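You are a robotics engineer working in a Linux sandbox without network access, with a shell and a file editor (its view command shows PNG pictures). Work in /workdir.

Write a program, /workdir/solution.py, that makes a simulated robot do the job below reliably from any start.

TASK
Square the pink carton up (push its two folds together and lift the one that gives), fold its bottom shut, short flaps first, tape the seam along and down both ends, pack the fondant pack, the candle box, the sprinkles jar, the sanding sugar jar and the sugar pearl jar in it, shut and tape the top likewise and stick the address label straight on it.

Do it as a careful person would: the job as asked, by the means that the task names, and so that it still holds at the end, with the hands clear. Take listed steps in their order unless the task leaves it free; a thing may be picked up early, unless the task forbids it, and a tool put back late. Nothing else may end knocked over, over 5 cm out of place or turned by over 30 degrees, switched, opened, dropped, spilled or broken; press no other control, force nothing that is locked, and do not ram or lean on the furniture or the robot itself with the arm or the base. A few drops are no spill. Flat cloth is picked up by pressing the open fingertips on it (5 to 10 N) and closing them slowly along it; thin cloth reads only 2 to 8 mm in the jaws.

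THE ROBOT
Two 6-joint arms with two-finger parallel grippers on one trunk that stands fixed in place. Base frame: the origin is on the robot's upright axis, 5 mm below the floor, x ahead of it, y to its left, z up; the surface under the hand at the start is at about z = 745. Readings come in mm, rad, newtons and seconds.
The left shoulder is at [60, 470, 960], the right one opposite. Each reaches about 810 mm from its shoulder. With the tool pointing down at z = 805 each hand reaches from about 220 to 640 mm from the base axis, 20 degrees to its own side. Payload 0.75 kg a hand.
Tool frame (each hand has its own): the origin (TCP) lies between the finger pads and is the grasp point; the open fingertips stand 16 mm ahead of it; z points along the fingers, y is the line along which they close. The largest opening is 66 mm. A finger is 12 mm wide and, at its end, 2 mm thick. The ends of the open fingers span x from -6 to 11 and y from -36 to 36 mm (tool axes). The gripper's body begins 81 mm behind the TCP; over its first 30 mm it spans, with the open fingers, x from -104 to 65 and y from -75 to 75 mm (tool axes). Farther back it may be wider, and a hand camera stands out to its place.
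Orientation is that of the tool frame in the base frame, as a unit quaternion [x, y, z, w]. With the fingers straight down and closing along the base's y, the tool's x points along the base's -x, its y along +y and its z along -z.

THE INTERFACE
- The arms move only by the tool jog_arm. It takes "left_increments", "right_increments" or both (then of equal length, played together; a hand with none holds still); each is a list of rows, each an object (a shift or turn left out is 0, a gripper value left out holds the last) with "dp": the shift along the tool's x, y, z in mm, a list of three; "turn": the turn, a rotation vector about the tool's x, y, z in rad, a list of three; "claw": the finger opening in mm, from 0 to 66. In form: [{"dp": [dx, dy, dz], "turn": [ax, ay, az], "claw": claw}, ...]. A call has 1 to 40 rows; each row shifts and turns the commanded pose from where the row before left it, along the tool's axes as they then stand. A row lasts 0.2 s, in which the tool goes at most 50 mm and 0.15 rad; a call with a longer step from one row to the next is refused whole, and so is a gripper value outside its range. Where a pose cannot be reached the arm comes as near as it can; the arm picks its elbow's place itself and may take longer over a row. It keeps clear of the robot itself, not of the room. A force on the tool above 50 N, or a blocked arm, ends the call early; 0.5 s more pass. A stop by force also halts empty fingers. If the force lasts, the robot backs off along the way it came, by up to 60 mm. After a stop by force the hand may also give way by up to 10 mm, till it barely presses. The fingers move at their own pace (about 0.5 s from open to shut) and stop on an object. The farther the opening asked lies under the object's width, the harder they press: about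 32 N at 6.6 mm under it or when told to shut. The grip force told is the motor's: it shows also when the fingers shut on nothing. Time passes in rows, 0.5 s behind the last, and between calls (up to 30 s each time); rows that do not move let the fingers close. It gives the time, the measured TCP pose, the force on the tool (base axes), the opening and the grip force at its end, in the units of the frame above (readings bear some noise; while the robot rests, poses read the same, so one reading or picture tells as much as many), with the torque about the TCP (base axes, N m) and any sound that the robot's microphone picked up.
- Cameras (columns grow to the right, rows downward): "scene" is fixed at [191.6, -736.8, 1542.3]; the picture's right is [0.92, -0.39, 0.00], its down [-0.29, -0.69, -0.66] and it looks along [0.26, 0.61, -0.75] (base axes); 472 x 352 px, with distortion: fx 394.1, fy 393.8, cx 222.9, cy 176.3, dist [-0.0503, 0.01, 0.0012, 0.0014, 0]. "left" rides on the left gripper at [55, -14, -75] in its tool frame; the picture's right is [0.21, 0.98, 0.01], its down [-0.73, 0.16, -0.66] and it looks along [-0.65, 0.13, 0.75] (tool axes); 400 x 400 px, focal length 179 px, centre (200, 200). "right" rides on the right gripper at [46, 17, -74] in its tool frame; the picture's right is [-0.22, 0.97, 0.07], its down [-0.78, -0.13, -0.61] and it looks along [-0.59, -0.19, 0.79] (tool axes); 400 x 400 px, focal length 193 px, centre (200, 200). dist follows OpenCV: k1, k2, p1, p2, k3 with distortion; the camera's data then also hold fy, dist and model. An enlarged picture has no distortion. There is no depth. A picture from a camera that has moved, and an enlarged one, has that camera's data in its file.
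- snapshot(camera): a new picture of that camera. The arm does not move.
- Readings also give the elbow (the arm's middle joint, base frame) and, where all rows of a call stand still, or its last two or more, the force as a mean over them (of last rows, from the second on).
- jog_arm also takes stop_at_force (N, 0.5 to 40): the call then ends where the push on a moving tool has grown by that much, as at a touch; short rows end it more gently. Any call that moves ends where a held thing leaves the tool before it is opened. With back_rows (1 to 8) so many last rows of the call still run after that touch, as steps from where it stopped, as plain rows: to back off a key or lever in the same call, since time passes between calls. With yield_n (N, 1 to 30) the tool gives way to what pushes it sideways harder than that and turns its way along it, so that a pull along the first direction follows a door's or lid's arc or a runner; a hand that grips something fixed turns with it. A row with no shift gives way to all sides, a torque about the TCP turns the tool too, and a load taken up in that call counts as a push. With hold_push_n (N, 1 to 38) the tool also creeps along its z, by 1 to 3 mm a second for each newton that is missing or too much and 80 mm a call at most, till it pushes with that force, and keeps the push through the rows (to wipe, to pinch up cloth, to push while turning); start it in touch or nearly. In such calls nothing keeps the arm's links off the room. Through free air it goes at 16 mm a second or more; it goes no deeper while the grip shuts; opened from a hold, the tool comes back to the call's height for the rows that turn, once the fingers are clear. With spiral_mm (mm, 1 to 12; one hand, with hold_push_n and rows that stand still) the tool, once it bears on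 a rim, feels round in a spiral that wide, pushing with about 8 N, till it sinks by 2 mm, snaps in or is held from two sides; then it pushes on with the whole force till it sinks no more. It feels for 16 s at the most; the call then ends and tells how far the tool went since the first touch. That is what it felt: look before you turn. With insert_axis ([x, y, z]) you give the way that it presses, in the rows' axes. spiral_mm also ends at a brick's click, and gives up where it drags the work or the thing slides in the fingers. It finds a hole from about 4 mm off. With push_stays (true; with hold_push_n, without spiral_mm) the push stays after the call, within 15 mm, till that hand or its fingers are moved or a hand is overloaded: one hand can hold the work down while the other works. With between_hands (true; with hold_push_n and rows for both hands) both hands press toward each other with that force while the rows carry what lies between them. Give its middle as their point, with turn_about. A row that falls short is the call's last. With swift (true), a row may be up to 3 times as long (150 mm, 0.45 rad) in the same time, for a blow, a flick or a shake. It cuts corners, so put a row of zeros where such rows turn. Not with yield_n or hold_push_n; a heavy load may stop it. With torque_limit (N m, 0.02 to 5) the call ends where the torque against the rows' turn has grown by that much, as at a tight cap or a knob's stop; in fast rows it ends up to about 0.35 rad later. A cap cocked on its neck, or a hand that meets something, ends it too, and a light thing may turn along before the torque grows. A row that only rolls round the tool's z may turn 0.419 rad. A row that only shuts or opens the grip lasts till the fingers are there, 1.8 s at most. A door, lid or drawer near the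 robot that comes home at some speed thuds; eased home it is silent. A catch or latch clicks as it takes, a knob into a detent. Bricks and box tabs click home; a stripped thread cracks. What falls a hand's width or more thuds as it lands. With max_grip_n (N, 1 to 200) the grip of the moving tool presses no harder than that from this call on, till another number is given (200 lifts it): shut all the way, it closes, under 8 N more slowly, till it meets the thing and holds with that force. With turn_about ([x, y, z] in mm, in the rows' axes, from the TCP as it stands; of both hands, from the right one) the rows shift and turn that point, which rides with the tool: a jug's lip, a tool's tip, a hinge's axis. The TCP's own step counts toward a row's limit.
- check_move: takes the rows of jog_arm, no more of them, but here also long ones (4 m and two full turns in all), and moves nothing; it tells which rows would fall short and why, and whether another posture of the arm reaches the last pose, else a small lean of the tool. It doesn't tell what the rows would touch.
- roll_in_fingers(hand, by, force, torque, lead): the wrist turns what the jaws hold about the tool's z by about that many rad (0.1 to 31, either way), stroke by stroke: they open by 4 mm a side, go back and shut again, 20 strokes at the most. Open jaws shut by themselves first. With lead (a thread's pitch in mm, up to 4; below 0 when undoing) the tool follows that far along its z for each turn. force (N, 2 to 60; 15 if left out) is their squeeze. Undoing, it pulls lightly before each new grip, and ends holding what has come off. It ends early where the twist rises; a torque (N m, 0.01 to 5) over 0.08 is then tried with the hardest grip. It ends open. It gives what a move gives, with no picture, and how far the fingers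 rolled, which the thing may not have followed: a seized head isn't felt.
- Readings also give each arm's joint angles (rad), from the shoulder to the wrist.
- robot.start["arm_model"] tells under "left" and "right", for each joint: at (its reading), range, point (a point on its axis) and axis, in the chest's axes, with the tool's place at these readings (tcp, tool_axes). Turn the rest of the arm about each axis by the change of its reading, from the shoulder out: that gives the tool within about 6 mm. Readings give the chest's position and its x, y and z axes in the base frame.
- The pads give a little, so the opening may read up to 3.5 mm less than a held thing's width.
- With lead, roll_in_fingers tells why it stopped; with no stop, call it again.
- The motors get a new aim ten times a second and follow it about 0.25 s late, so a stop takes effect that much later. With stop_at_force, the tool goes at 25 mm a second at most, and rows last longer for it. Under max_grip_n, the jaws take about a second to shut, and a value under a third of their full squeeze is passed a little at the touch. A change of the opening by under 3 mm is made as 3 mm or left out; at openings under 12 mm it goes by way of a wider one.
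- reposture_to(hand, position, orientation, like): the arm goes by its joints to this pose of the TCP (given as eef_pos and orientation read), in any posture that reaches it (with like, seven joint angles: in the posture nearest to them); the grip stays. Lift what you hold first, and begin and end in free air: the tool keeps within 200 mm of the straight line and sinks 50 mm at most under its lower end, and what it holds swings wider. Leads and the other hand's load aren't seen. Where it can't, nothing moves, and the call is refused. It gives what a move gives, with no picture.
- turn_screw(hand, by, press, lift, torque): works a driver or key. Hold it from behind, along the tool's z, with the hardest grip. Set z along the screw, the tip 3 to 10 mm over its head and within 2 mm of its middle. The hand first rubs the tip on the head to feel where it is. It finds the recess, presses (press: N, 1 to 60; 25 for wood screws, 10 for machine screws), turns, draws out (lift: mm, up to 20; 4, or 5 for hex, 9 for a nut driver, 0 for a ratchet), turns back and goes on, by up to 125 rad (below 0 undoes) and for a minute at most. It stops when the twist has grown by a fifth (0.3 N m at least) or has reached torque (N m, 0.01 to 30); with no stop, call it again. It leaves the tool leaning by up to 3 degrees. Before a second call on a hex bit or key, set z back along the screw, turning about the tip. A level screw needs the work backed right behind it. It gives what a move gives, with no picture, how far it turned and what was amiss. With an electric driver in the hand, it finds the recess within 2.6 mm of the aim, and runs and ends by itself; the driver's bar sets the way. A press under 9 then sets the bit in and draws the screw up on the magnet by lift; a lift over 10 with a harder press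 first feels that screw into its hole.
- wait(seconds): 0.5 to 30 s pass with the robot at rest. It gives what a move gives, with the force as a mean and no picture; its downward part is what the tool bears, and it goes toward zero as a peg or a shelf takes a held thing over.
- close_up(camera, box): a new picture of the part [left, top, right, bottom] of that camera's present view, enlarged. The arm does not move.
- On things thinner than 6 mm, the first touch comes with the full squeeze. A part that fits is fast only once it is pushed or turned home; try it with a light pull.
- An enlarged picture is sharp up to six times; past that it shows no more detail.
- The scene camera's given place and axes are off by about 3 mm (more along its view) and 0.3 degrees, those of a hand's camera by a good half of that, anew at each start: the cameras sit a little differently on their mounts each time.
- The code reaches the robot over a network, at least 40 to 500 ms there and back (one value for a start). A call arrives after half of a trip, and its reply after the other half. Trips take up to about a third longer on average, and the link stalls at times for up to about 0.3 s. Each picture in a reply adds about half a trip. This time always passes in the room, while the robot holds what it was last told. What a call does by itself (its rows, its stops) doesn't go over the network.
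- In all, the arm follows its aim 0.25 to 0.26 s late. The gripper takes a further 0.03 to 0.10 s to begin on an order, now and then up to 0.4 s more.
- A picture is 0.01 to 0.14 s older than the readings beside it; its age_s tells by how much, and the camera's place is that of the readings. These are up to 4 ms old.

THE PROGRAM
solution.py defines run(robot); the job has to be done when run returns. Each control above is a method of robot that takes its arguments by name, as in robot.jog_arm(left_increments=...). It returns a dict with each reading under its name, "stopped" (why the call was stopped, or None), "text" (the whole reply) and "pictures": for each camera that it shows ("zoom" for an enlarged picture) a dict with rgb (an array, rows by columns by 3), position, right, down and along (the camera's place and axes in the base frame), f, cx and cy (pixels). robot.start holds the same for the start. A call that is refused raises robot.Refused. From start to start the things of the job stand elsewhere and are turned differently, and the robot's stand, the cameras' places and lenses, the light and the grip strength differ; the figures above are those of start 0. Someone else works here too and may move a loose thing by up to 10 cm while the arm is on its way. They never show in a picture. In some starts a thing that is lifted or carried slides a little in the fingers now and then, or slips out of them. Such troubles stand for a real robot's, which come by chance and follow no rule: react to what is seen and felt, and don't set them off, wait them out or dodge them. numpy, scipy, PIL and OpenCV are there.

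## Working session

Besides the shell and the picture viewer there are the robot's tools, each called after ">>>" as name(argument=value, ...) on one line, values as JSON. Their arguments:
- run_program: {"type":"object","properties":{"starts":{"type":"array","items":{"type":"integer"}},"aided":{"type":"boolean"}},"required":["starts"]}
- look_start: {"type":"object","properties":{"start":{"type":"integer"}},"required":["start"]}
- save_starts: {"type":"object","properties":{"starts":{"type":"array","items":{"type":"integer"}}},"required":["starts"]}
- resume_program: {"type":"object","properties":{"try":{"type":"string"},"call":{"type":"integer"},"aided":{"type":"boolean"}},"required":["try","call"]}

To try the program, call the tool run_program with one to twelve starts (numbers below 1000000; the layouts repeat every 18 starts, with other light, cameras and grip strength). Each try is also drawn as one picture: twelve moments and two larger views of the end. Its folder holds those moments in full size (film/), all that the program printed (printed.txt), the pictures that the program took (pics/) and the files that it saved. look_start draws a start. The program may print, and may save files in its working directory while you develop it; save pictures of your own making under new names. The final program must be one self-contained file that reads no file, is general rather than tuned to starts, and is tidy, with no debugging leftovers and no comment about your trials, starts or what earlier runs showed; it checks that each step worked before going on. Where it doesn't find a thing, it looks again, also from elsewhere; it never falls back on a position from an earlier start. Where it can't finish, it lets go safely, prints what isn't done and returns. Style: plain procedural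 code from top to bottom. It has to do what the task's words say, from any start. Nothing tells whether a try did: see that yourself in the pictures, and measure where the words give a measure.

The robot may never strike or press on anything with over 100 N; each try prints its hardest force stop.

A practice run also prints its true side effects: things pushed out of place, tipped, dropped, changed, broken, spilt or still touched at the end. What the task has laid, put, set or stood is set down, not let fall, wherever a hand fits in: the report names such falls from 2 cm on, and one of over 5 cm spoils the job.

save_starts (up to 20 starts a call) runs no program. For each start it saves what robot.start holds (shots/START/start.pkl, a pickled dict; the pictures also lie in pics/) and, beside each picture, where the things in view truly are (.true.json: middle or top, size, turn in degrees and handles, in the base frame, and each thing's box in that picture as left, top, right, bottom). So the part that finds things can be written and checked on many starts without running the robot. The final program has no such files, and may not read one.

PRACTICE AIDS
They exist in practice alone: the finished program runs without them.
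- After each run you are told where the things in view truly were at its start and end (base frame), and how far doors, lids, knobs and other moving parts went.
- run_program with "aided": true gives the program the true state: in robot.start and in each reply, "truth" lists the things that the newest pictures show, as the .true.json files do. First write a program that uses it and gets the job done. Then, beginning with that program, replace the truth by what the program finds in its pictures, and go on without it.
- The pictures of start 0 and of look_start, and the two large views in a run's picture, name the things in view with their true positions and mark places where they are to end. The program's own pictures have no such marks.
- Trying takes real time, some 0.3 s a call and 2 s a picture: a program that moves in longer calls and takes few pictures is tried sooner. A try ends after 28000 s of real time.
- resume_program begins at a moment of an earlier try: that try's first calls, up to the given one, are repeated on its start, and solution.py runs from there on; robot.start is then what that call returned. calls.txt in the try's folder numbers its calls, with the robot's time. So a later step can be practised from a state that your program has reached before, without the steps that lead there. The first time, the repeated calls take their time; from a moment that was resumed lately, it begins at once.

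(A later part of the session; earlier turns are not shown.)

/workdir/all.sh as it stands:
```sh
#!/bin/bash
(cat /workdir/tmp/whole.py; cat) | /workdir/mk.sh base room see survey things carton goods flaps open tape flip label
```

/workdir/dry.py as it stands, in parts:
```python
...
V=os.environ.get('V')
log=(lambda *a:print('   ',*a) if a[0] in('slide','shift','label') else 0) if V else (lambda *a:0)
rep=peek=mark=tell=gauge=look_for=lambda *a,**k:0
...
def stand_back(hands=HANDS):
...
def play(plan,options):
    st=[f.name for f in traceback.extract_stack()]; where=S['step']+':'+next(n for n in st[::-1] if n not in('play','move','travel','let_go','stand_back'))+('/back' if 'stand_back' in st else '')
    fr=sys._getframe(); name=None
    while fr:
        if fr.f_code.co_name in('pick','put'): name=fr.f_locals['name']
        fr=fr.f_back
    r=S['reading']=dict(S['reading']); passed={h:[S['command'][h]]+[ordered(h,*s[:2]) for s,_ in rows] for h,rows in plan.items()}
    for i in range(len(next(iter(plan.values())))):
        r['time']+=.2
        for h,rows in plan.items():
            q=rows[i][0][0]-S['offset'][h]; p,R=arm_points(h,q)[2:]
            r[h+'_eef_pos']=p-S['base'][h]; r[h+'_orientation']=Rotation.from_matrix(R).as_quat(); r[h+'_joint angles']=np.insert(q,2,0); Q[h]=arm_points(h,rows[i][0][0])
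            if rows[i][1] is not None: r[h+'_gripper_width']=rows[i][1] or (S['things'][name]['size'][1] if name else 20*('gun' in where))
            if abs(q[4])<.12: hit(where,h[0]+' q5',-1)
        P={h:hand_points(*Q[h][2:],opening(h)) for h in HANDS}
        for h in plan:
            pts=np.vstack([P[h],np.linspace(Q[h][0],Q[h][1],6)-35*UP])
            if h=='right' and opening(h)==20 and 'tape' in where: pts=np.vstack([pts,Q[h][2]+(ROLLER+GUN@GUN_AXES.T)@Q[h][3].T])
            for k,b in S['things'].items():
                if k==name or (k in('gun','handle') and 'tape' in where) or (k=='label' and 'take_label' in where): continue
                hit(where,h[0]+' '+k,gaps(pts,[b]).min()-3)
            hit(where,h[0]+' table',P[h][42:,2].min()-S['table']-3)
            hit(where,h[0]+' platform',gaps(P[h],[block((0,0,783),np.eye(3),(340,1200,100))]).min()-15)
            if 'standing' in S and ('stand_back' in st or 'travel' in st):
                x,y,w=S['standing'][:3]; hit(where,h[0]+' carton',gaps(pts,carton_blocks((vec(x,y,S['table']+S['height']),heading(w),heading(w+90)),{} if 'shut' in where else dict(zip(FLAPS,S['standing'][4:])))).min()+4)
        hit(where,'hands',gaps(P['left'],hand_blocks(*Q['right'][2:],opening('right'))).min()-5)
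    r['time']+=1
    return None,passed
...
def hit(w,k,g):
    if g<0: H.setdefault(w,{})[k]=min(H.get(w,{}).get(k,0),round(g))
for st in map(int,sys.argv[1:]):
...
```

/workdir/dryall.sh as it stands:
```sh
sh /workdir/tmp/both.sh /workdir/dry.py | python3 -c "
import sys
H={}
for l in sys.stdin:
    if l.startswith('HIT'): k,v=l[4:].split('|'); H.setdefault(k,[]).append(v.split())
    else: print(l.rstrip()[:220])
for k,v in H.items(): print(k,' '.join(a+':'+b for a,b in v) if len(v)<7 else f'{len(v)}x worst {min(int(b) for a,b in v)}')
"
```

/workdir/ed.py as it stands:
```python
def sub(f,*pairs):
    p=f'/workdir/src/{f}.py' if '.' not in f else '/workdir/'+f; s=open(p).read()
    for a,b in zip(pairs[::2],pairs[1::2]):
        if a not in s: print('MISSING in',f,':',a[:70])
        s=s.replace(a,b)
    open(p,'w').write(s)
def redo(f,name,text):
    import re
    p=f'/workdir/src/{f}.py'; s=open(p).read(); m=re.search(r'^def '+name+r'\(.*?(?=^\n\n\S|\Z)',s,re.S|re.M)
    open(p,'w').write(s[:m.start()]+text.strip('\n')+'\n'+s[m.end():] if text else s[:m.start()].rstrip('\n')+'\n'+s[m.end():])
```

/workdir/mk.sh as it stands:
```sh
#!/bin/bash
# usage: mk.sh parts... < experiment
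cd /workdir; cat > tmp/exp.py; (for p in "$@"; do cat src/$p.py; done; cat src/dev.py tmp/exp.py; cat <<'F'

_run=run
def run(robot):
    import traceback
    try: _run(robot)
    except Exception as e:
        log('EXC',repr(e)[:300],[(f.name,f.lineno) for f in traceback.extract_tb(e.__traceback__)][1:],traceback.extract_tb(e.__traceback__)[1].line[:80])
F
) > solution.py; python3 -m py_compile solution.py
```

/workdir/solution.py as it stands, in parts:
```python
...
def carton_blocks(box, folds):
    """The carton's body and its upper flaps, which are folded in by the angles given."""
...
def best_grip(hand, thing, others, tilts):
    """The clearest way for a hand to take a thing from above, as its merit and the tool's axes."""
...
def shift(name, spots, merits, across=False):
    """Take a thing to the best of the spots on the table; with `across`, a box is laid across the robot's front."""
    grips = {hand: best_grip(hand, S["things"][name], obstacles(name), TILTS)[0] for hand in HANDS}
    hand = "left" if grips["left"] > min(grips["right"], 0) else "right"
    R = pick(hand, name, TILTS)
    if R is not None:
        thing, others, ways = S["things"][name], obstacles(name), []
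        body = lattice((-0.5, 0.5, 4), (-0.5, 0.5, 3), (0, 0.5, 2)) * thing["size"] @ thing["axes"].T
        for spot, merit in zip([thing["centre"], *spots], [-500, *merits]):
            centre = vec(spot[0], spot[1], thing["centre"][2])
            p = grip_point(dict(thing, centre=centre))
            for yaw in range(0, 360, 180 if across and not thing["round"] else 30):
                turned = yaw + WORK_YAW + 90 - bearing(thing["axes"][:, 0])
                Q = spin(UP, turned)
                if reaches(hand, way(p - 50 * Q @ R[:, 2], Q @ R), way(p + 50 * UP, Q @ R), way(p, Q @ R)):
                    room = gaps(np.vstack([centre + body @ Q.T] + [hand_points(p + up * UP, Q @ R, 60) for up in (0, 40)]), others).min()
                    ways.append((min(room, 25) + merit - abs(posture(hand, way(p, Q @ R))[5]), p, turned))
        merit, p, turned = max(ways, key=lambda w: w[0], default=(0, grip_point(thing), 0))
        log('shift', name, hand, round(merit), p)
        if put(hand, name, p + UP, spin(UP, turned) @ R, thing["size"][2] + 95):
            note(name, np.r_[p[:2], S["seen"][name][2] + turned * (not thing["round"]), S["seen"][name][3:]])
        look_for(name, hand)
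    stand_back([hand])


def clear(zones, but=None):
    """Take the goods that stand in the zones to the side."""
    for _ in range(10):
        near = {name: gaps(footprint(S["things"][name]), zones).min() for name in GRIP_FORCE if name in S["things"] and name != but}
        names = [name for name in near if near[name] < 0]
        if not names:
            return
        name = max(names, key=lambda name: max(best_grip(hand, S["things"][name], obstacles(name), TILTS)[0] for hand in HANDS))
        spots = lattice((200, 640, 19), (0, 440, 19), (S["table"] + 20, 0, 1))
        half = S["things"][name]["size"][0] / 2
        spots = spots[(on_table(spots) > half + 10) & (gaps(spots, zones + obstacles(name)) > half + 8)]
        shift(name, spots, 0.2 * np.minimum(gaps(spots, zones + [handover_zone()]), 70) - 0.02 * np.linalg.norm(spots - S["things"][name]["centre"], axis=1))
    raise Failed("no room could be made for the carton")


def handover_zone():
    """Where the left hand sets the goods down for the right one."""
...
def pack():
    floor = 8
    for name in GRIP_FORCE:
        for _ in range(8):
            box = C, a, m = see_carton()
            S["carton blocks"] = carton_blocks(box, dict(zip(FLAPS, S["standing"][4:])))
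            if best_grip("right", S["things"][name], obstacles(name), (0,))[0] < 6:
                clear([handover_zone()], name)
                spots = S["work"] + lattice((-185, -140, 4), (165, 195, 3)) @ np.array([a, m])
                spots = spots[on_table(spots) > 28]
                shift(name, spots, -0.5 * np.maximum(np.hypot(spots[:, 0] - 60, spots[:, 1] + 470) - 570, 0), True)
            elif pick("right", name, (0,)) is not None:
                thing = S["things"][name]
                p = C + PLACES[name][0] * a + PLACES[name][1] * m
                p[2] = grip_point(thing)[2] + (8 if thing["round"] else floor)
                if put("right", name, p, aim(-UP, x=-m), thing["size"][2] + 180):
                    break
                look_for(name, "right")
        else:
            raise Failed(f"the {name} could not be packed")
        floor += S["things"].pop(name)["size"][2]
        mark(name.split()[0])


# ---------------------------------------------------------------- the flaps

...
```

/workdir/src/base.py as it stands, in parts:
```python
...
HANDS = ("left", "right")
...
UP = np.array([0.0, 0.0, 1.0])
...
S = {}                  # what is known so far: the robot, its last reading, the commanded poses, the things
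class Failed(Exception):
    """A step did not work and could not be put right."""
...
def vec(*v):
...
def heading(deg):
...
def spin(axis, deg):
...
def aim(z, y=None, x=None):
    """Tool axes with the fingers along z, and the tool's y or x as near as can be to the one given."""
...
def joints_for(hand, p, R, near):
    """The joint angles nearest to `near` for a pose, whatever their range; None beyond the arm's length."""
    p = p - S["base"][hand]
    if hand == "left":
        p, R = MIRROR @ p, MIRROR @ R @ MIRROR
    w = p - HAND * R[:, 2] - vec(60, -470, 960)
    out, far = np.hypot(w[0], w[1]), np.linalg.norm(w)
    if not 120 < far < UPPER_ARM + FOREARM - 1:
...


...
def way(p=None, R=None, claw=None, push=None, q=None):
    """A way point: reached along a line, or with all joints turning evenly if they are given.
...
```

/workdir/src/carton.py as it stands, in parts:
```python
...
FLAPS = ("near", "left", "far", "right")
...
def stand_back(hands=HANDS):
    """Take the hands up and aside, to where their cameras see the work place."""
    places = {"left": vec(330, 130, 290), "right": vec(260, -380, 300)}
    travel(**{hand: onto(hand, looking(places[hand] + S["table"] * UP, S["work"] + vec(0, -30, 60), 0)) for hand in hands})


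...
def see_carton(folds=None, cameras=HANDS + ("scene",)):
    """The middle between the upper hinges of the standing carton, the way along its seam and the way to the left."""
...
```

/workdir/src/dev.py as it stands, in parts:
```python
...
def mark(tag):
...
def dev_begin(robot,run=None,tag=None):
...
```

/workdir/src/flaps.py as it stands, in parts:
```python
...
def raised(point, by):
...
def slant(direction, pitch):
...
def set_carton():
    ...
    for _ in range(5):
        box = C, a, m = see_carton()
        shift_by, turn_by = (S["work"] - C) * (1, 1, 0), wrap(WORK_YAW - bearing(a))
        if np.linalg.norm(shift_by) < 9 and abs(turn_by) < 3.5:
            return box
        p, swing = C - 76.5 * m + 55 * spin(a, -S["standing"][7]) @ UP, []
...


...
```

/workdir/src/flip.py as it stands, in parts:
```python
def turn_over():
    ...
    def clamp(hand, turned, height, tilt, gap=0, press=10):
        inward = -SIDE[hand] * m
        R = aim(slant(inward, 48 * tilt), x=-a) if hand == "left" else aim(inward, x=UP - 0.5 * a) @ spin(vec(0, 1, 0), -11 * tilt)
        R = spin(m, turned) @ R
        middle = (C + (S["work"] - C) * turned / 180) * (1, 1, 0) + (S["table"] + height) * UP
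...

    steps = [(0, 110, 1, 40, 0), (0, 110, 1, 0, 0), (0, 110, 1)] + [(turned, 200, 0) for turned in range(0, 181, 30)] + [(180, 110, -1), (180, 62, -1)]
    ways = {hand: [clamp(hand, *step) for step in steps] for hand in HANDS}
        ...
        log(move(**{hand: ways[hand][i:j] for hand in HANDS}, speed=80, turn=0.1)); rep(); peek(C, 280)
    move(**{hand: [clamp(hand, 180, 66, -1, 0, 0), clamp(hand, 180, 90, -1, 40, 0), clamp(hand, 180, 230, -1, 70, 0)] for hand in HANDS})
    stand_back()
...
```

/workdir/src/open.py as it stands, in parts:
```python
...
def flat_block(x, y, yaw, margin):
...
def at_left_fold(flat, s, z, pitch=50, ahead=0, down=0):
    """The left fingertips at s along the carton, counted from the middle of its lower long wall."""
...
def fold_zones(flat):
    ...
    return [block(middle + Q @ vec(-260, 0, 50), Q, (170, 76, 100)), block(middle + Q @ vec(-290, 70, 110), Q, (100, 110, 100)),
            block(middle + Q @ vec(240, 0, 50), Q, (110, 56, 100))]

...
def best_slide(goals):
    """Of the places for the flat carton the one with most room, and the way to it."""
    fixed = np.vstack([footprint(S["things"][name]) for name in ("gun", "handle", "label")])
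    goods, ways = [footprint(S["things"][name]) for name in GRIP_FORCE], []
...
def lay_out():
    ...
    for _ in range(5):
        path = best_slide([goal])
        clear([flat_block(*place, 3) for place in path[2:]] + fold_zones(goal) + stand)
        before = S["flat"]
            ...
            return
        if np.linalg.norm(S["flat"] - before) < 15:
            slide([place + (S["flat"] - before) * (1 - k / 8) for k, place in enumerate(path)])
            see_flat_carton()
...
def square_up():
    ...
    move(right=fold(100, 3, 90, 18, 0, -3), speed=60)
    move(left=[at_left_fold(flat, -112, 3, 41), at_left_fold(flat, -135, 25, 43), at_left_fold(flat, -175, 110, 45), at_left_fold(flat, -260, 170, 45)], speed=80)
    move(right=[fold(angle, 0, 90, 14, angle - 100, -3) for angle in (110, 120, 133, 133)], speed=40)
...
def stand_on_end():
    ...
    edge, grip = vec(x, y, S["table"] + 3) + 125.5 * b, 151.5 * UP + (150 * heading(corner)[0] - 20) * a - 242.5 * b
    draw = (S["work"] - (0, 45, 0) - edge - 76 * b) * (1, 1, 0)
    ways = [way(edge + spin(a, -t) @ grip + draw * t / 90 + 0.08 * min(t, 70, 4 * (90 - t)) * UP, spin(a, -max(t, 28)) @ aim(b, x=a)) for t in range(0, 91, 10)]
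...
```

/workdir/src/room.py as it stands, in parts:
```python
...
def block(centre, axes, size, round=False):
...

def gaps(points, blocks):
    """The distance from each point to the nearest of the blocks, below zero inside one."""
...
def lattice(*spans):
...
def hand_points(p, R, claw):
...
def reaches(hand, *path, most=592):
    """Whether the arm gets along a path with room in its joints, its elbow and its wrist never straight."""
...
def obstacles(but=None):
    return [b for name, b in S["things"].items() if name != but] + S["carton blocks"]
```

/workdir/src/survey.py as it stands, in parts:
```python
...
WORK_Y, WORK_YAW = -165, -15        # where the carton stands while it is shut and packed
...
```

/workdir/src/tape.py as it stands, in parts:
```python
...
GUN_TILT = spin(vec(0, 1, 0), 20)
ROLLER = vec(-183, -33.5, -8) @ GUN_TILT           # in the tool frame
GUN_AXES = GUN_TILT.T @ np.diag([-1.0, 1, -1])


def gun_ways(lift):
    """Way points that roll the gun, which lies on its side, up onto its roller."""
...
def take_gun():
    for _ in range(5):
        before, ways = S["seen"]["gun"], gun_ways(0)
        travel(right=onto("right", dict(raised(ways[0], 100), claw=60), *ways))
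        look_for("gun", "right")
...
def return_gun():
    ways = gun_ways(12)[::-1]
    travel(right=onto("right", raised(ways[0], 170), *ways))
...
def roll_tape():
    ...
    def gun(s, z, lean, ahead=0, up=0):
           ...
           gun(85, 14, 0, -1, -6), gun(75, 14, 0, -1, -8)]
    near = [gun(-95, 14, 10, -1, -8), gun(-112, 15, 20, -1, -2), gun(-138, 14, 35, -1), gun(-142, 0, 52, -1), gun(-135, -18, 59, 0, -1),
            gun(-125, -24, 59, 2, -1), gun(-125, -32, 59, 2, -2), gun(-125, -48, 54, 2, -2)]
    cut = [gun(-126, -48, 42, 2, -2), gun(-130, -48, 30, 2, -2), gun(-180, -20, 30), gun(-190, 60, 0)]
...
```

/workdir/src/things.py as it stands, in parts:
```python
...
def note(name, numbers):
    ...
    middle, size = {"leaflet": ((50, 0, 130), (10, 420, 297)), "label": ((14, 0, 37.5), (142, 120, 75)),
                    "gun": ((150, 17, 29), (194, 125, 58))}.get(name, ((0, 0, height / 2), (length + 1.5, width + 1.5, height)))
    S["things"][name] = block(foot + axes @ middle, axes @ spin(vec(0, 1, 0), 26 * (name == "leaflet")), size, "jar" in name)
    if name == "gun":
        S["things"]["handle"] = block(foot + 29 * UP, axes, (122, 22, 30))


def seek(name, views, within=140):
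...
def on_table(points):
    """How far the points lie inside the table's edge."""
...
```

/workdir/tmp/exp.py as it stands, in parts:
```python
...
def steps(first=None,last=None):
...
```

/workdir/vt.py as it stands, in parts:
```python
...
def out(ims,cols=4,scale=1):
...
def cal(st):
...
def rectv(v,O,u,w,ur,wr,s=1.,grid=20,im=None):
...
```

```bash
cd /workdir && python3 - <<'E'
from ed import *
sub('flip','''        R = aim(slant(inward, 48 * tilt), x=-a) if hand == "left" else aim(inward, x=UP - 0.5 * a) @ spin(vec(0, 1, 0), -11 * tilt)
        R = spin(m, turned) @ R''','''        if hand == "left":
            R = spin(m, turned - 20) @ aim(slant(inward, 45 * tilt), x=-a) @ spin(UP, turned / 15)
        else:
            R = spin(m, turned - 33) @ aim(inward, x=UP) @ spin(vec(0, 1, 0), -11 * tilt)''',
'(0, 110, 1, 40, 0), (0, 110, 1, 0, 0), (0, 110, 1)','(0, 106, 1, 40, 0), (0, 106, 1, 0, 0), (0, 106, 1)','(180, 62, -1)','(180, 66, -1)','180, 66, -1, 0, 0','180, 70, -1, 0, 0','180, 230, -1','180, 210, -1')
sub('goods','(S["table"] + 20, 0, 1))','(S["table"] + min(S["things"][name]["size"][2], 60), 0, 1))')
sub('open','(0, 45, 0)','(15, 65, 0)')
redo('tape','gun_ways','''
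def gun_ways(swing, lift=0):
    """Way points that roll the gun, which lies on its side, up onto its roller; it is shifted and turned by `swing`."""
    handle, u = vec(*S["seen"]["gun"][:2], S["table"] + 29), heading(S["seen"]["gun"][2])
    v, ways = np.cross(UP, u), []
    R, p, foot = aim(-UP, x=-u) @ GUN_TILT, handle + 45 * u - 6 * UP, handle + 232 * u - 40 * v - 29 * UP
    for t in np.linspace(0, 1, 5):
        Q = spin(UP, swing[2] * t) @ spin(v, 20 * t) @ spin(u, 70 * t)
        ways.append(way(vec(*p[:2] + swing[:2] * t, S["table"] + (Q @ (p - foot))[2] + lift * t), Q @ R))
    return ways


def best_swing():
    """The least shift and turn with which the arm gets the gun up, clear of the other things."""
    swings, others = [], [S["things"]["leaflet"], PLATFORM, block(S["work"], spin(UP, WORK_YAW), (230, 170, 360))]
    for swing in lattice((-100, 100, 5), (-50, 150, 5), (-90, 30, 9)):
        ways = gun_ways(swing)
        rollers = np.array([w["p"] + w["R"] @ ROLLER for w in ways])
        if on_table(rollers).min() > min(on_table(rollers)[0] - 5, 25) and reaches("right", raised(ways[0], 100), *ways, raised(ways[-1], 170)):
            room = min(gaps(np.vstack([hand_points(w["p"], w["R"], 20), w["p"] + GUN_POINTS @ w["R"].T]), others).min() for w in ways)
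            swings.append((5 * min(room, 35) - np.linalg.norm(rollers[-1] - rollers[0]) - 0.3 * abs(swing[2]), swing))
    if not swings:
        raise Failed("the tape gun is out of reach")
    log('swing', *max(swings, key=lambda s: s[0]))
    return max(swings, key=lambda s: s[0])[1]
''')
sub('tape','''GUN_AXES = GUN_TILT.T @ np.diag([-1.0, 1, -1])
''','''GUN_AXES = GUN_TILT.T @ np.diag([-1.0, 1, -1])
GUN_POINTS = ROLLER + np.vstack([lattice((-154, -46, 3), (6, 114, 3), (-28, 28, 2)), lattice((0, 14, 2), (-14, 14, 2), (-28, 28, 2))]) @ GUN_AXES.T
''','''        before, ways = S["seen"]["gun"], gun_ways(0)
''','''        before, S["swing"] = S["seen"]["gun"], best_swing()
        ways = gun_ways(S["swing"])
''','gun_ways(0)','gun_ways(S["swing"])','gun_ways(12)','gun_ways(S["swing"], 12)')
sub('room','def gaps(','PLATFORM = block((0, 0, 783), np.eye(3), (350, 1200, 100))      # that the arms stand on\n\n\ndef gaps(','+ S["carton blocks"]','+ S["carton blocks"] + [PLATFORM]')
sub('dry.py',"'shift','label'","'shift','label','swing'")
E
./all.sh <<'E'
def run(robot):
    dev_begin(robot); steps(None,'set')
E
sh dryall.sh
```

```text
0 EXC Failed('the right arm does not reach [ 371. -323.  960.]') [('turn_over', 1389), ('move', 262), ('plan_rows', 217), ('<genexpr>', 217)]
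2 EXC Failed('the right arm does not reach [ 371. -323.  954.]') [('turn_over', 1389), ('move', 262), ('plan_rows', 217), ('<genexpr>', 217)]
3 EXC Failed('the candle box could not be packed') [('pack', 1022)]
4 EXC Failed('the right arm does not reach [ 371. -323.  957.]') [('turn_over', 1389), ('move', 262), ('plan_rows', 217), ('<genexpr>', 217)]
5 EXC Failed('the right arm does not reach [ 371. -323.  952.]') [('turn_over', 1389), ('move', 262), ('plan_rows', 217), ('<genexpr>', 217)]
6 EXC Failed('the right arm does not reach [ 371. -323.  952.]') [('turn_over', 1389), ('move', 262), ('plan_rows', 217), ('<genexpr>', 217)]
7 EXC Failed('the right arm does not reach [ 371. -323.  956.]') [('turn_over', 1389), ('move', 262), ('plan_rows', 217), ('<genexpr>', 217)]
8 EXC Failed('the right arm does not reach [ 371. -323.  952.]') [('turn_over', 1389), ('move', 262), ('plan_rows', 217), ('<genexpr>', 217)]
9 EXC Failed('the right arm does not reach [ 387. -323.  952.]') [('turn_over', 1389), ('move', 262), ('plan_rows', 217), ('<genexpr>', 217)]
10 EXC Failed('the right arm does not reach [ 371. -323.  957.]') [('turn_over', 1389), ('move', 262), ('plan_rows', 217), ('<genexpr>', 217)]
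11 EXC Failed('the fondant pack could not be packed') [('pack', 1022)]
12 EXC Failed('the right arm does not reach [ 371. -323.  955.]') [('turn_over', 1389), ('move', 262), ('plan_rows', 217), ('<genexpr>', 217)]
13 EXC Failed('the right arm does not reach [ 383. -323.  949.]') [('turn_over', 1389), ('move', 262), ('plan_rows', 217), ('<genexpr>', 217)]
15 EXC Failed('no room could be made for the carton') [('lay_out', 1215), ('clear', 995)]
16 EXC Failed('the right arm does not reach [ 371. -323.  959.]') [('turn_over', 1389), ('move', 262), ('plan_rows', 217), ('<genexpr>', 217)]
bshut:hold_seam hands  17x worst -1
pack:pick l label  1:-3
pack:pick hands  1:-21 3:-20 14:-20 17:-20
pack:put hands  1:-20 3:-19 14:-22 17:-23
pack:put r carton  1:-26 3:-27 14:-30 17:-29
tshut:hold_seam hands  1:-1 14:-1 17:-1
ttape:roll_tape r leaflet  1:-8
ttape:roll_tape r platform  1:-19 14:-22 17:-21
label:take_label l platform  1:-7
flip:turn_over r handle  2:-11 9:-11
pack:pick l red jar  3:-6
square:square_up l blue jar  6:0
square:square_up r gun  10:-16
btape:roll_tape r leaflet  10:-8
tshut:short_flaps l platform  14:0
tshut:long_flaps l platform  14:-1
```

```bash
cd /workdir && python3 - <<'E'
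from ed import *
sub('flip','clamp(hand, 180, 210, -1, 70, 0)','clamp(hand, 180, 210, -1, 45, 0)')
sub('carton','''    places = {"left": vec(330, 130, 290),''','''    places = {"left": vec(330, 260 if S["carton blocks"] else 130, 290),''')
sub('goods','''    floor = 8
''','''    floor = 8
''','''        mark(name.split()[0])
''','''        mark(name.split()[0])
    S["carton blocks"] = []
    stand_back()
''','''            box = C, a, m = see_carton()
            S["carton blocks"] = carton_blocks(box, dict(zip(FLAPS, S["standing"][4:])))
''','''            box = C, a, m = see_carton()
            S["carton blocks"] = carton_blocks(box, dict(zip(FLAPS, S["standing"][4:])))
            stand_back(["left"])
''')
sub('dry.py',"    if g<0: H","    if g<0 and V and V in w+k: print(w,k,round(g),*[(Q[h][2]-S['work']).round() for h in HANDS])\n    if g<0 and not(w=='pack:put' and 'carton' in k): H")
E
./all.sh <<'E'
def run(robot):
    dev_begin(robot); steps(None,'set')
E
V='roll_taper p' python3 dry.py 14 | grep -v '^ \|HIT' | sed -n '1~3p'; V=zz python3 dry.py 3 11 15 | grep -v HIT | uniq | cut -c1-120
```

```text
ttape:roll_tape r platform -3 [-14.  74. 119.] [-263.   79.  208.]
ttape:roll_tape r platform -17 [-14.  74. 119.] [-254.   76.  194.]
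ttape:roll_tape r platform -16 [-14.  74. 119.] [-235.   71.  196.]
    slide 27.0 15.0 [[424.0, -239.0, -60.0], [405.0, -220.0, -69.0], [385.0, -200.0, -79.0]]
    shift fondant pack left 33 [468.9 244.4 767.5]
    shift blue jar left 34 [248.9 195.6 802.6]
    slide 47.0 15.0 [[385.0, -200.0, -79.0], [385.0, -200.0, -79.0], [385.0, -200.0, -79.0]]
    swing 93.93718180998792 [  0. 150. -75.]
    shift fondant pack left 14 [282.9  56.7 767.5]
    shift candle box left 24 [279.   42.3 761.4]
    shift candle box left 23 [293.5  38.4 761.4]
3 EXC Failed('the candle box could not be packed') [('pack', 1023)]
    slide 29.0 16.0 [[410.0, -297.0, -74.0], [398.0, -269.0, -77.0], [385.0, -240.0, -79.0]]
    shift candle box left 34 [322.2 220.  756.2]
    shift red jar left 33 [615.6 195.6 795.8]
    shift white jar left 34 [493.3 220.  794.2]
    slide 49.0 16.0 [[385.0, -240.0, -79.0], [385.0, -240.0, -79.0], [385.0, -240.0, -79.0]]
    swing 148.9682424841682 [ 50.   0. -15.]
    shift fondant pack left 14 [286.8  71.2 766.4]
11 EXC Failed('the fondant pack could not be packed') [('pack', 1023)]
    slide 33.0 19.0 [[460.0, -297.0, -107.0], [395.0, -258.0, -93.0], [429.0, -220.0, -79.0]]
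    shift candle box left 35 [493.3 220.  755.6]
    shift white jar right -485 [513.3 -95.5 797.7]
15 EXC Failed('no room could be made for the carton') [('lay_out', 1218), ('clear', 995)]
```

```bash
cd /workdir && grep -v TRUE runs/061_start6/log.txt | cut -c1-250 | sed -n '4,26p'; python3 -W ignore - <<'E'
exec(open('/workdir/vt.py').read())
ims=[]
for st in (12,6,15):
    vs,TR=cal(st); ims.append((rectv(vs[0] if vs[0]['camera']=='scene' else vs[-1],vec(0,0,833),vec(0,-1,0),vec(1,0,0),(-300,600),(0,300),1.2,50,im=vs[0]['rgb']*1.0*(1+1.0*(vs[0]['light']<125))[...,None])))
out(ims,2)
E
```

```text
[289]  t=607.9 | l p[ 410 -155  853] e[ 5  3 -2] F[-4 11 18] M[-1  0  0] w65.8 | r p[ 623 -212  937] e[0 0 0] F[-12  -1   2] M[1 0 2] w21.7
   roller [131.9  13.3 -68.4] in hand [-171.8  -36.1  -59.8] [  1.9 -19.7   1. ]
MARK pre call 290 t 607.9 13:22:06
  [291] heard: rip, snap, rip, rip
[291]  t=614.8 | l p[ 410 -155  853] e[ 5  3 -2] F[-3 11 18] M[-1  0  0] w65.8 | r p[ 517 -197 1041] e[ 1 -4  3] F[8 1 3] M[-2  3  1] w21.7
   roller [73.3 11.1 16.5] in hand [-175.   -35.5  -57.8] [  0.1 -18.3   0.1]
[294]  t=623.7 | l p[394 -94 850] e[ 0  5 -7] F[ 2 -1 18] M[-2  2  2] w0.0 | r p[ 515 -196 1041] e[ 0 -3  3] F[ 3 -1  3] M[0 4 0] w21.7
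   roller [71.4  8.5 17.3] in hand [-173.   -36.5  -60.1] [  1.  -18.9   0.5]
MARK anchor call 295 t 623.7 13:22:33
  [296] heard: rip, rip, rip, rip
  [297] heard: rip
None
[297]  t=635.4 | l p[394 -94 850] e[ 0  5 -7] F[ 2 -1 19] M[-1  1  0] w0.0 | r p[164 -99 931] e[-1  2  3] F[-6 -2  3] M[-1  5 -2] w22.3
   roller [-134.5   10.8  -52.1] in hand [-170.6  -41.4  -62.9] [ -0.8 -18.2   4.4]
  [299] heard: snap
None
[299]  t=641.8 | l p[394 -94 850] e[ 0  5 -7] F[ 2  0 20] M[-2  1  0] w0.0 | r p[ 258 -130 1094] e[-1 -4 10] F[  0   1 -13] M[ 2 -1  0] w22.3
   roller [-203.2    1.4   69.9] in hand [-170.6  -46.6  -66.6] [ -0.  -18.7   4.1]
MARK cut call 301 t 643.8 13:23:02
MARK taped call 305 t 654.5 13:23:11
MARK seen call 307 t 660.5 13:23:15
```

View /workdir/tmp/a.png

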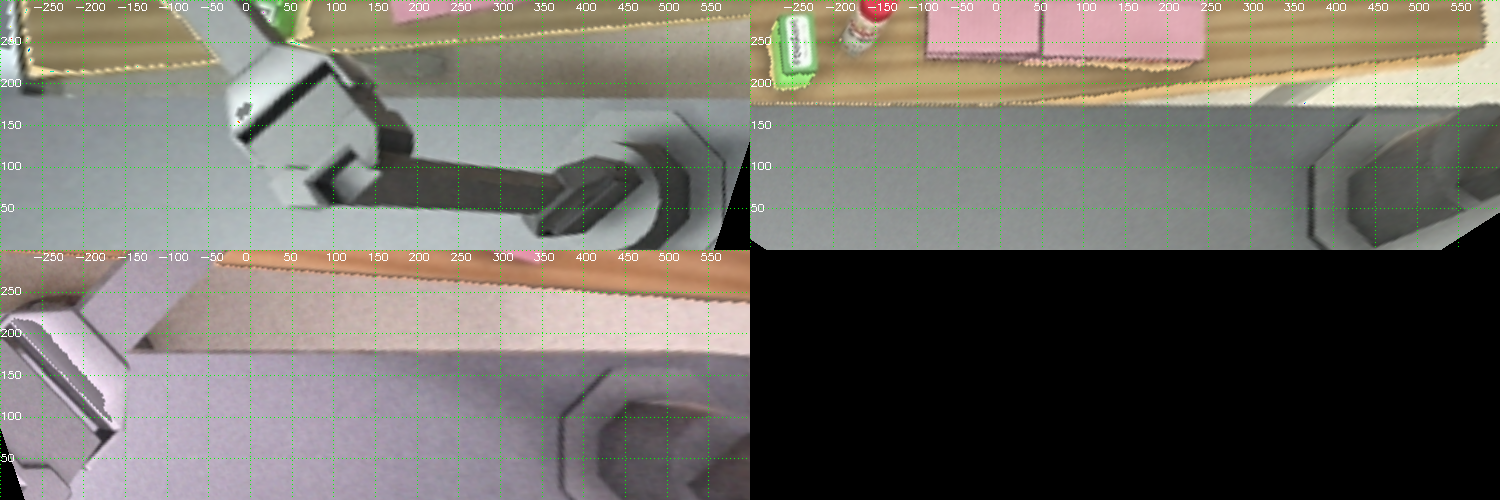

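```bash
cd /workdir && python3 - <<'E'
from ed import *
sub('tape','gun(-135, -18, 59, 0, -1)','gun(-135, -18, 57, 0, -1)','gun(-125, -24, 59, 2, -1), gun(-125, -32, 59, 2, -2), gun(-125, -48, 54, 2, -2)','gun(-125, -24, 56, 2, -1), gun(-125, -32, 54, 2, -2), gun(-125, -46, 50, 2, -2)')
sub('goods','''        for spot, merit in zip([thing["centre"], *spots], [-500, *merits]):
''','''        for spot, merit in sorted(zip(spots, merits), key=lambda pair: -pair[1]):
            if ways and merit + 24 < max(w[0] for w in ways):
                break
''','''        spots = spots[(on_table(spots) > half + 10) & (gaps(spots, zones + obstacles(name)) > half + 8)]
        shift(name, spots, 0.2 * np.minimum(gaps(spots, zones + [handover_zone()]), 70) - 0.02 * np.linalg.norm(spots - S["things"][name]["centre"], axis=1))
''','''        spots = spots[(on_table(spots) > half + 10) & (gaps(spots, obstacles(name)) > half + 8)]
        shift(name, spots, 0.2 * np.minimum(gaps(spots, zones + [handover_zone()]), 70) - 60 * (gaps(spots, zones) < half + 8)
              - 0.02 * np.linalg.norm(spots[:, :2] - (330, 200), axis=1))
''','''                spots = S["work"] + lattice((-185, -140, 4), (165, 195, 3)) @ np.array([a, m])
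                spots = spots[on_table(spots) > 28]
                shift(name, spots, -0.5 * np.maximum(np.hypot(spots[:, 0] - 60, spots[:, 1] + 470) - 570, 0), True)
''','''                spots = C + lattice((-200, -125, 6), (150, 195, 4), (S["things"][name]["centre"][2] - C[2], 0, 1)) @ np.array([a, m, UP])
                spots = spots[on_table(spots) > 28]
                shift(name, spots, [2 * min(best_grip("right", dict(S["things"][name], centre=spot, axes=spin(UP, WORK_YAW + 90)),
                                                      obstacles(name), (0,))[0], 18) for spot in spots], True)
''')
sub('open','''        path = best_slide([goal])
''','''        path, S["carton blocks"] = best_slide([goal]), [dict(flat_block(*S["flat"], 0), size=vec(370, 251, 24))]
''','''            return
        if np.linalg.norm(S["flat"] - before)''','''            S["carton blocks"] = []
            return
        if np.linalg.norm(S["flat"] - before)''','vec(240, 0, 50), Q, (110, 56, 100)','vec(245, 0, 50), Q, (120, 60, 100)')
sub('room','(350, 1200, 100)','(356, 1200, 100)')
sub('dry.py',"(340,1200,100))]).min()-15","(356,1200,100))]).min()-10")
E
./all.sh <<'E'
def run(robot):
    dev_begin(robot); steps(None,'set')
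E
sh dryall.sh; V='square_upr gun' L=square python3 dry.py 10 | head -8
```

```text
0 EXC Failed('the right arm does not reach [ 377. -299.  960.]') [('turn_over', 1397), ('move', 262), ('plan_rows', 217), ('<genexpr>', 217)]
2 EXC Failed('the right arm does not reach [ 377. -299.  954.]') [('turn_over', 1397), ('move', 262), ('plan_rows', 217), ('<genexpr>', 217)]
4 EXC Failed('the right arm does not reach [ 377. -299.  957.]') [('turn_over', 1397), ('move', 262), ('plan_rows', 217), ('<genexpr>', 217)]
5 EXC Failed('the right arm does not reach [ 377. -299.  952.]') [('turn_over', 1397), ('move', 262), ('plan_rows', 217), ('<genexpr>', 217)]
6 EXC Failed('the right arm does not reach [ 377. -299.  952.]') [('turn_over', 1397), ('move', 262), ('plan_rows', 217), ('<genexpr>', 217)]
7 EXC Failed('the right arm does not reach [ 377. -299.  956.]') [('turn_over', 1397), ('move', 262), ('plan_rows', 217), ('<genexpr>', 217)]
8 EXC Failed('the right arm does not reach [ 377. -299.  952.]') [('turn_over', 1397), ('move', 262), ('plan_rows', 217), ('<genexpr>', 217)]
9 EXC Failed('the right arm does not reach [ 393. -299.  952.]') [('turn_over', 1397), ('move', 262), ('plan_rows', 217), ('<genexpr>', 217)]
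10 EXC Failed('the right arm does not reach [ 377. -299.  957.]') [('turn_over', 1397), ('move', 262), ('plan_rows', 217), ('<genexpr>', 217)]
12 EXC Failed('the right arm does not reach [ 377. -299.  955.]') [('turn_over', 1397), ('move', 262), ('plan_rows', 217), ('<genexpr>', 217)]
13 EXC Failed('the right arm does not reach [ 389. -299.  949.]') [('turn_over', 1397), ('move', 262), ('plan_rows', 217), ('<genexpr>', 217)]
16 EXC Failed('the right arm does not reach [ 377. -299.  959.]') [('turn_over', 1397), ('move', 262), ('plan_rows', 217), ('<genexpr>', 217)]
bshut:hold_seam hands  18x worst -1
pack:pick l label  1:-3
tshut:hold_seam hands  1:-1 3:-1 11:-1 14:-1 15:-1 17:-1
ttape:roll_tape r leaflet  1:-8
ttape:roll_tape r platform  1:-4 3:-2 11:-3 14:-7 15:-6 17:-5
label:take_label l platform  1:-10
flip:turn_over r handle  2:-11 9:-11
pack:put hands  3:-14
square:square_up l blue jar  6:0 15:-16
square:square_up r gun  10:-16
btape:roll_tape r leaflet  10:-8
pack:pick r carton  11:-2
square:square_up l label  16:-2
    slide -67.0 -8.0 [[347.0, -274.0, -78.0], [376.0, -277.0, -82.0], [405.0, -280.0, -87.0]]
    slide -67.0 -8.0 [[347.0, -274.0, -78.0], [376.0, -277.0, -82.0], [405.0, -280.0, -87.0]]
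    shift blue jar left 37 [273.3 268.9 809.8]
    shift white jar left 36 [371.1 268.9 811.1]
    shift red jar left 35 [444.4 293.3 811.3]
    shift candle box left 33 [542.2 268.9 767.3]
    slide -37.0 -8.0 [[405.0, -280.0, -87.0], [405.0, -280.0, -87.0], [405.0, -280.0, -87.0]]
square:square_up r gun -8 [-21. 100.  66.] [  -1. -284.   74.]
```

```bash
cd /workdir && python3 - <<'E'
from ed import *
sub('things','((150, 17, 29), (194, 125, 58))','((132, 27, 29), (112, 112, 58))','size, "jar" in name)','size, "jar" in name or name == "gun")',
'''        S["things"]["handle"] = block(foot + 29 * UP, axes, (122, 22, 30))
''','''        S["things"]["handle"] = block(foot + 29 * UP, axes, (122, 22, 30))
        S["things"]["roller"] = block(foot + axes @ (195, -25, 29), axes, (105, 45, 58))
''')
sub('open','("gun", "handle", "label")','("gun", "handle", "roller", "label")','vec(245, 0, 50), Q, (120, 60, 100)','vec(200, 0, 50), Q, (60, 50, 100)',
'at_left_fold(flat, -260, 170, 45)','at_left_fold(flat, -230, 190, 45)','at_left_fold(flat, -135, 25, 43), at_left_fold(flat, -175, 110, 45)','at_left_fold(flat, -122, 25, 42), at_left_fold(flat, -145, 100, 42)')
sub('flip','clamp(hand, 180, 210, -1, 45, 0)','raised(clamp(hand, 165, 90, -1, 50, 0), 120)')
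sub('dry.py',"('gun','handle')","('gun','handle','roller')")
sub('carton','260 if','290 if')
E
./all.sh <<'E'
def run(robot):
    dev_begin(robot); steps(None,'set')
E
sh dryall.sh
```

```text
0 EXC KeyError('roller') [('lay_out', 1219), ('best_slide', 1187)]
1 EXC KeyError('roller') [('lay_out', 1219), ('best_slide', 1187)]
2 EXC KeyError('roller') [('lay_out', 1219), ('best_slide', 1187)]
3 EXC KeyError('roller') [('lay_out', 1219), ('best_slide', 1187)]
4 EXC KeyError('roller') [('lay_out', 1219), ('best_slide', 1187)]
5 EXC KeyError('roller') [('lay_out', 1219), ('best_slide', 1187)]
6 EXC KeyError('roller') [('lay_out', 1219), ('best_slide', 1187)]
7 EXC KeyError('roller') [('lay_out', 1219), ('best_slide', 1187)]
8 EXC KeyError('roller') [('lay_out', 1219), ('best_slide', 1187)]
9 EXC KeyError('roller') [('lay_out', 1219), ('best_slide', 1187)]
10 EXC KeyError('roller') [('lay_out', 1219), ('best_slide', 1187)]
11 EXC KeyError('roller') [('lay_out', 1219), ('best_slide', 1187)]
12 EXC KeyError('roller') [('lay_out', 1219), ('best_slide', 1187)]
13 EXC KeyError('roller') [('lay_out', 1219), ('best_slide', 1187)]
14 EXC KeyError('roller') [('lay_out', 1219), ('best_slide', 1187)]
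15 EXC KeyError('roller') [('lay_out', 1219), ('best_slide', 1187)]
16 EXC KeyError('roller') [('lay_out', 1219), ('best_slide', 1187)]
17 EXC KeyError('roller') [('lay_out', 1219), ('best_slide', 1187)]
```

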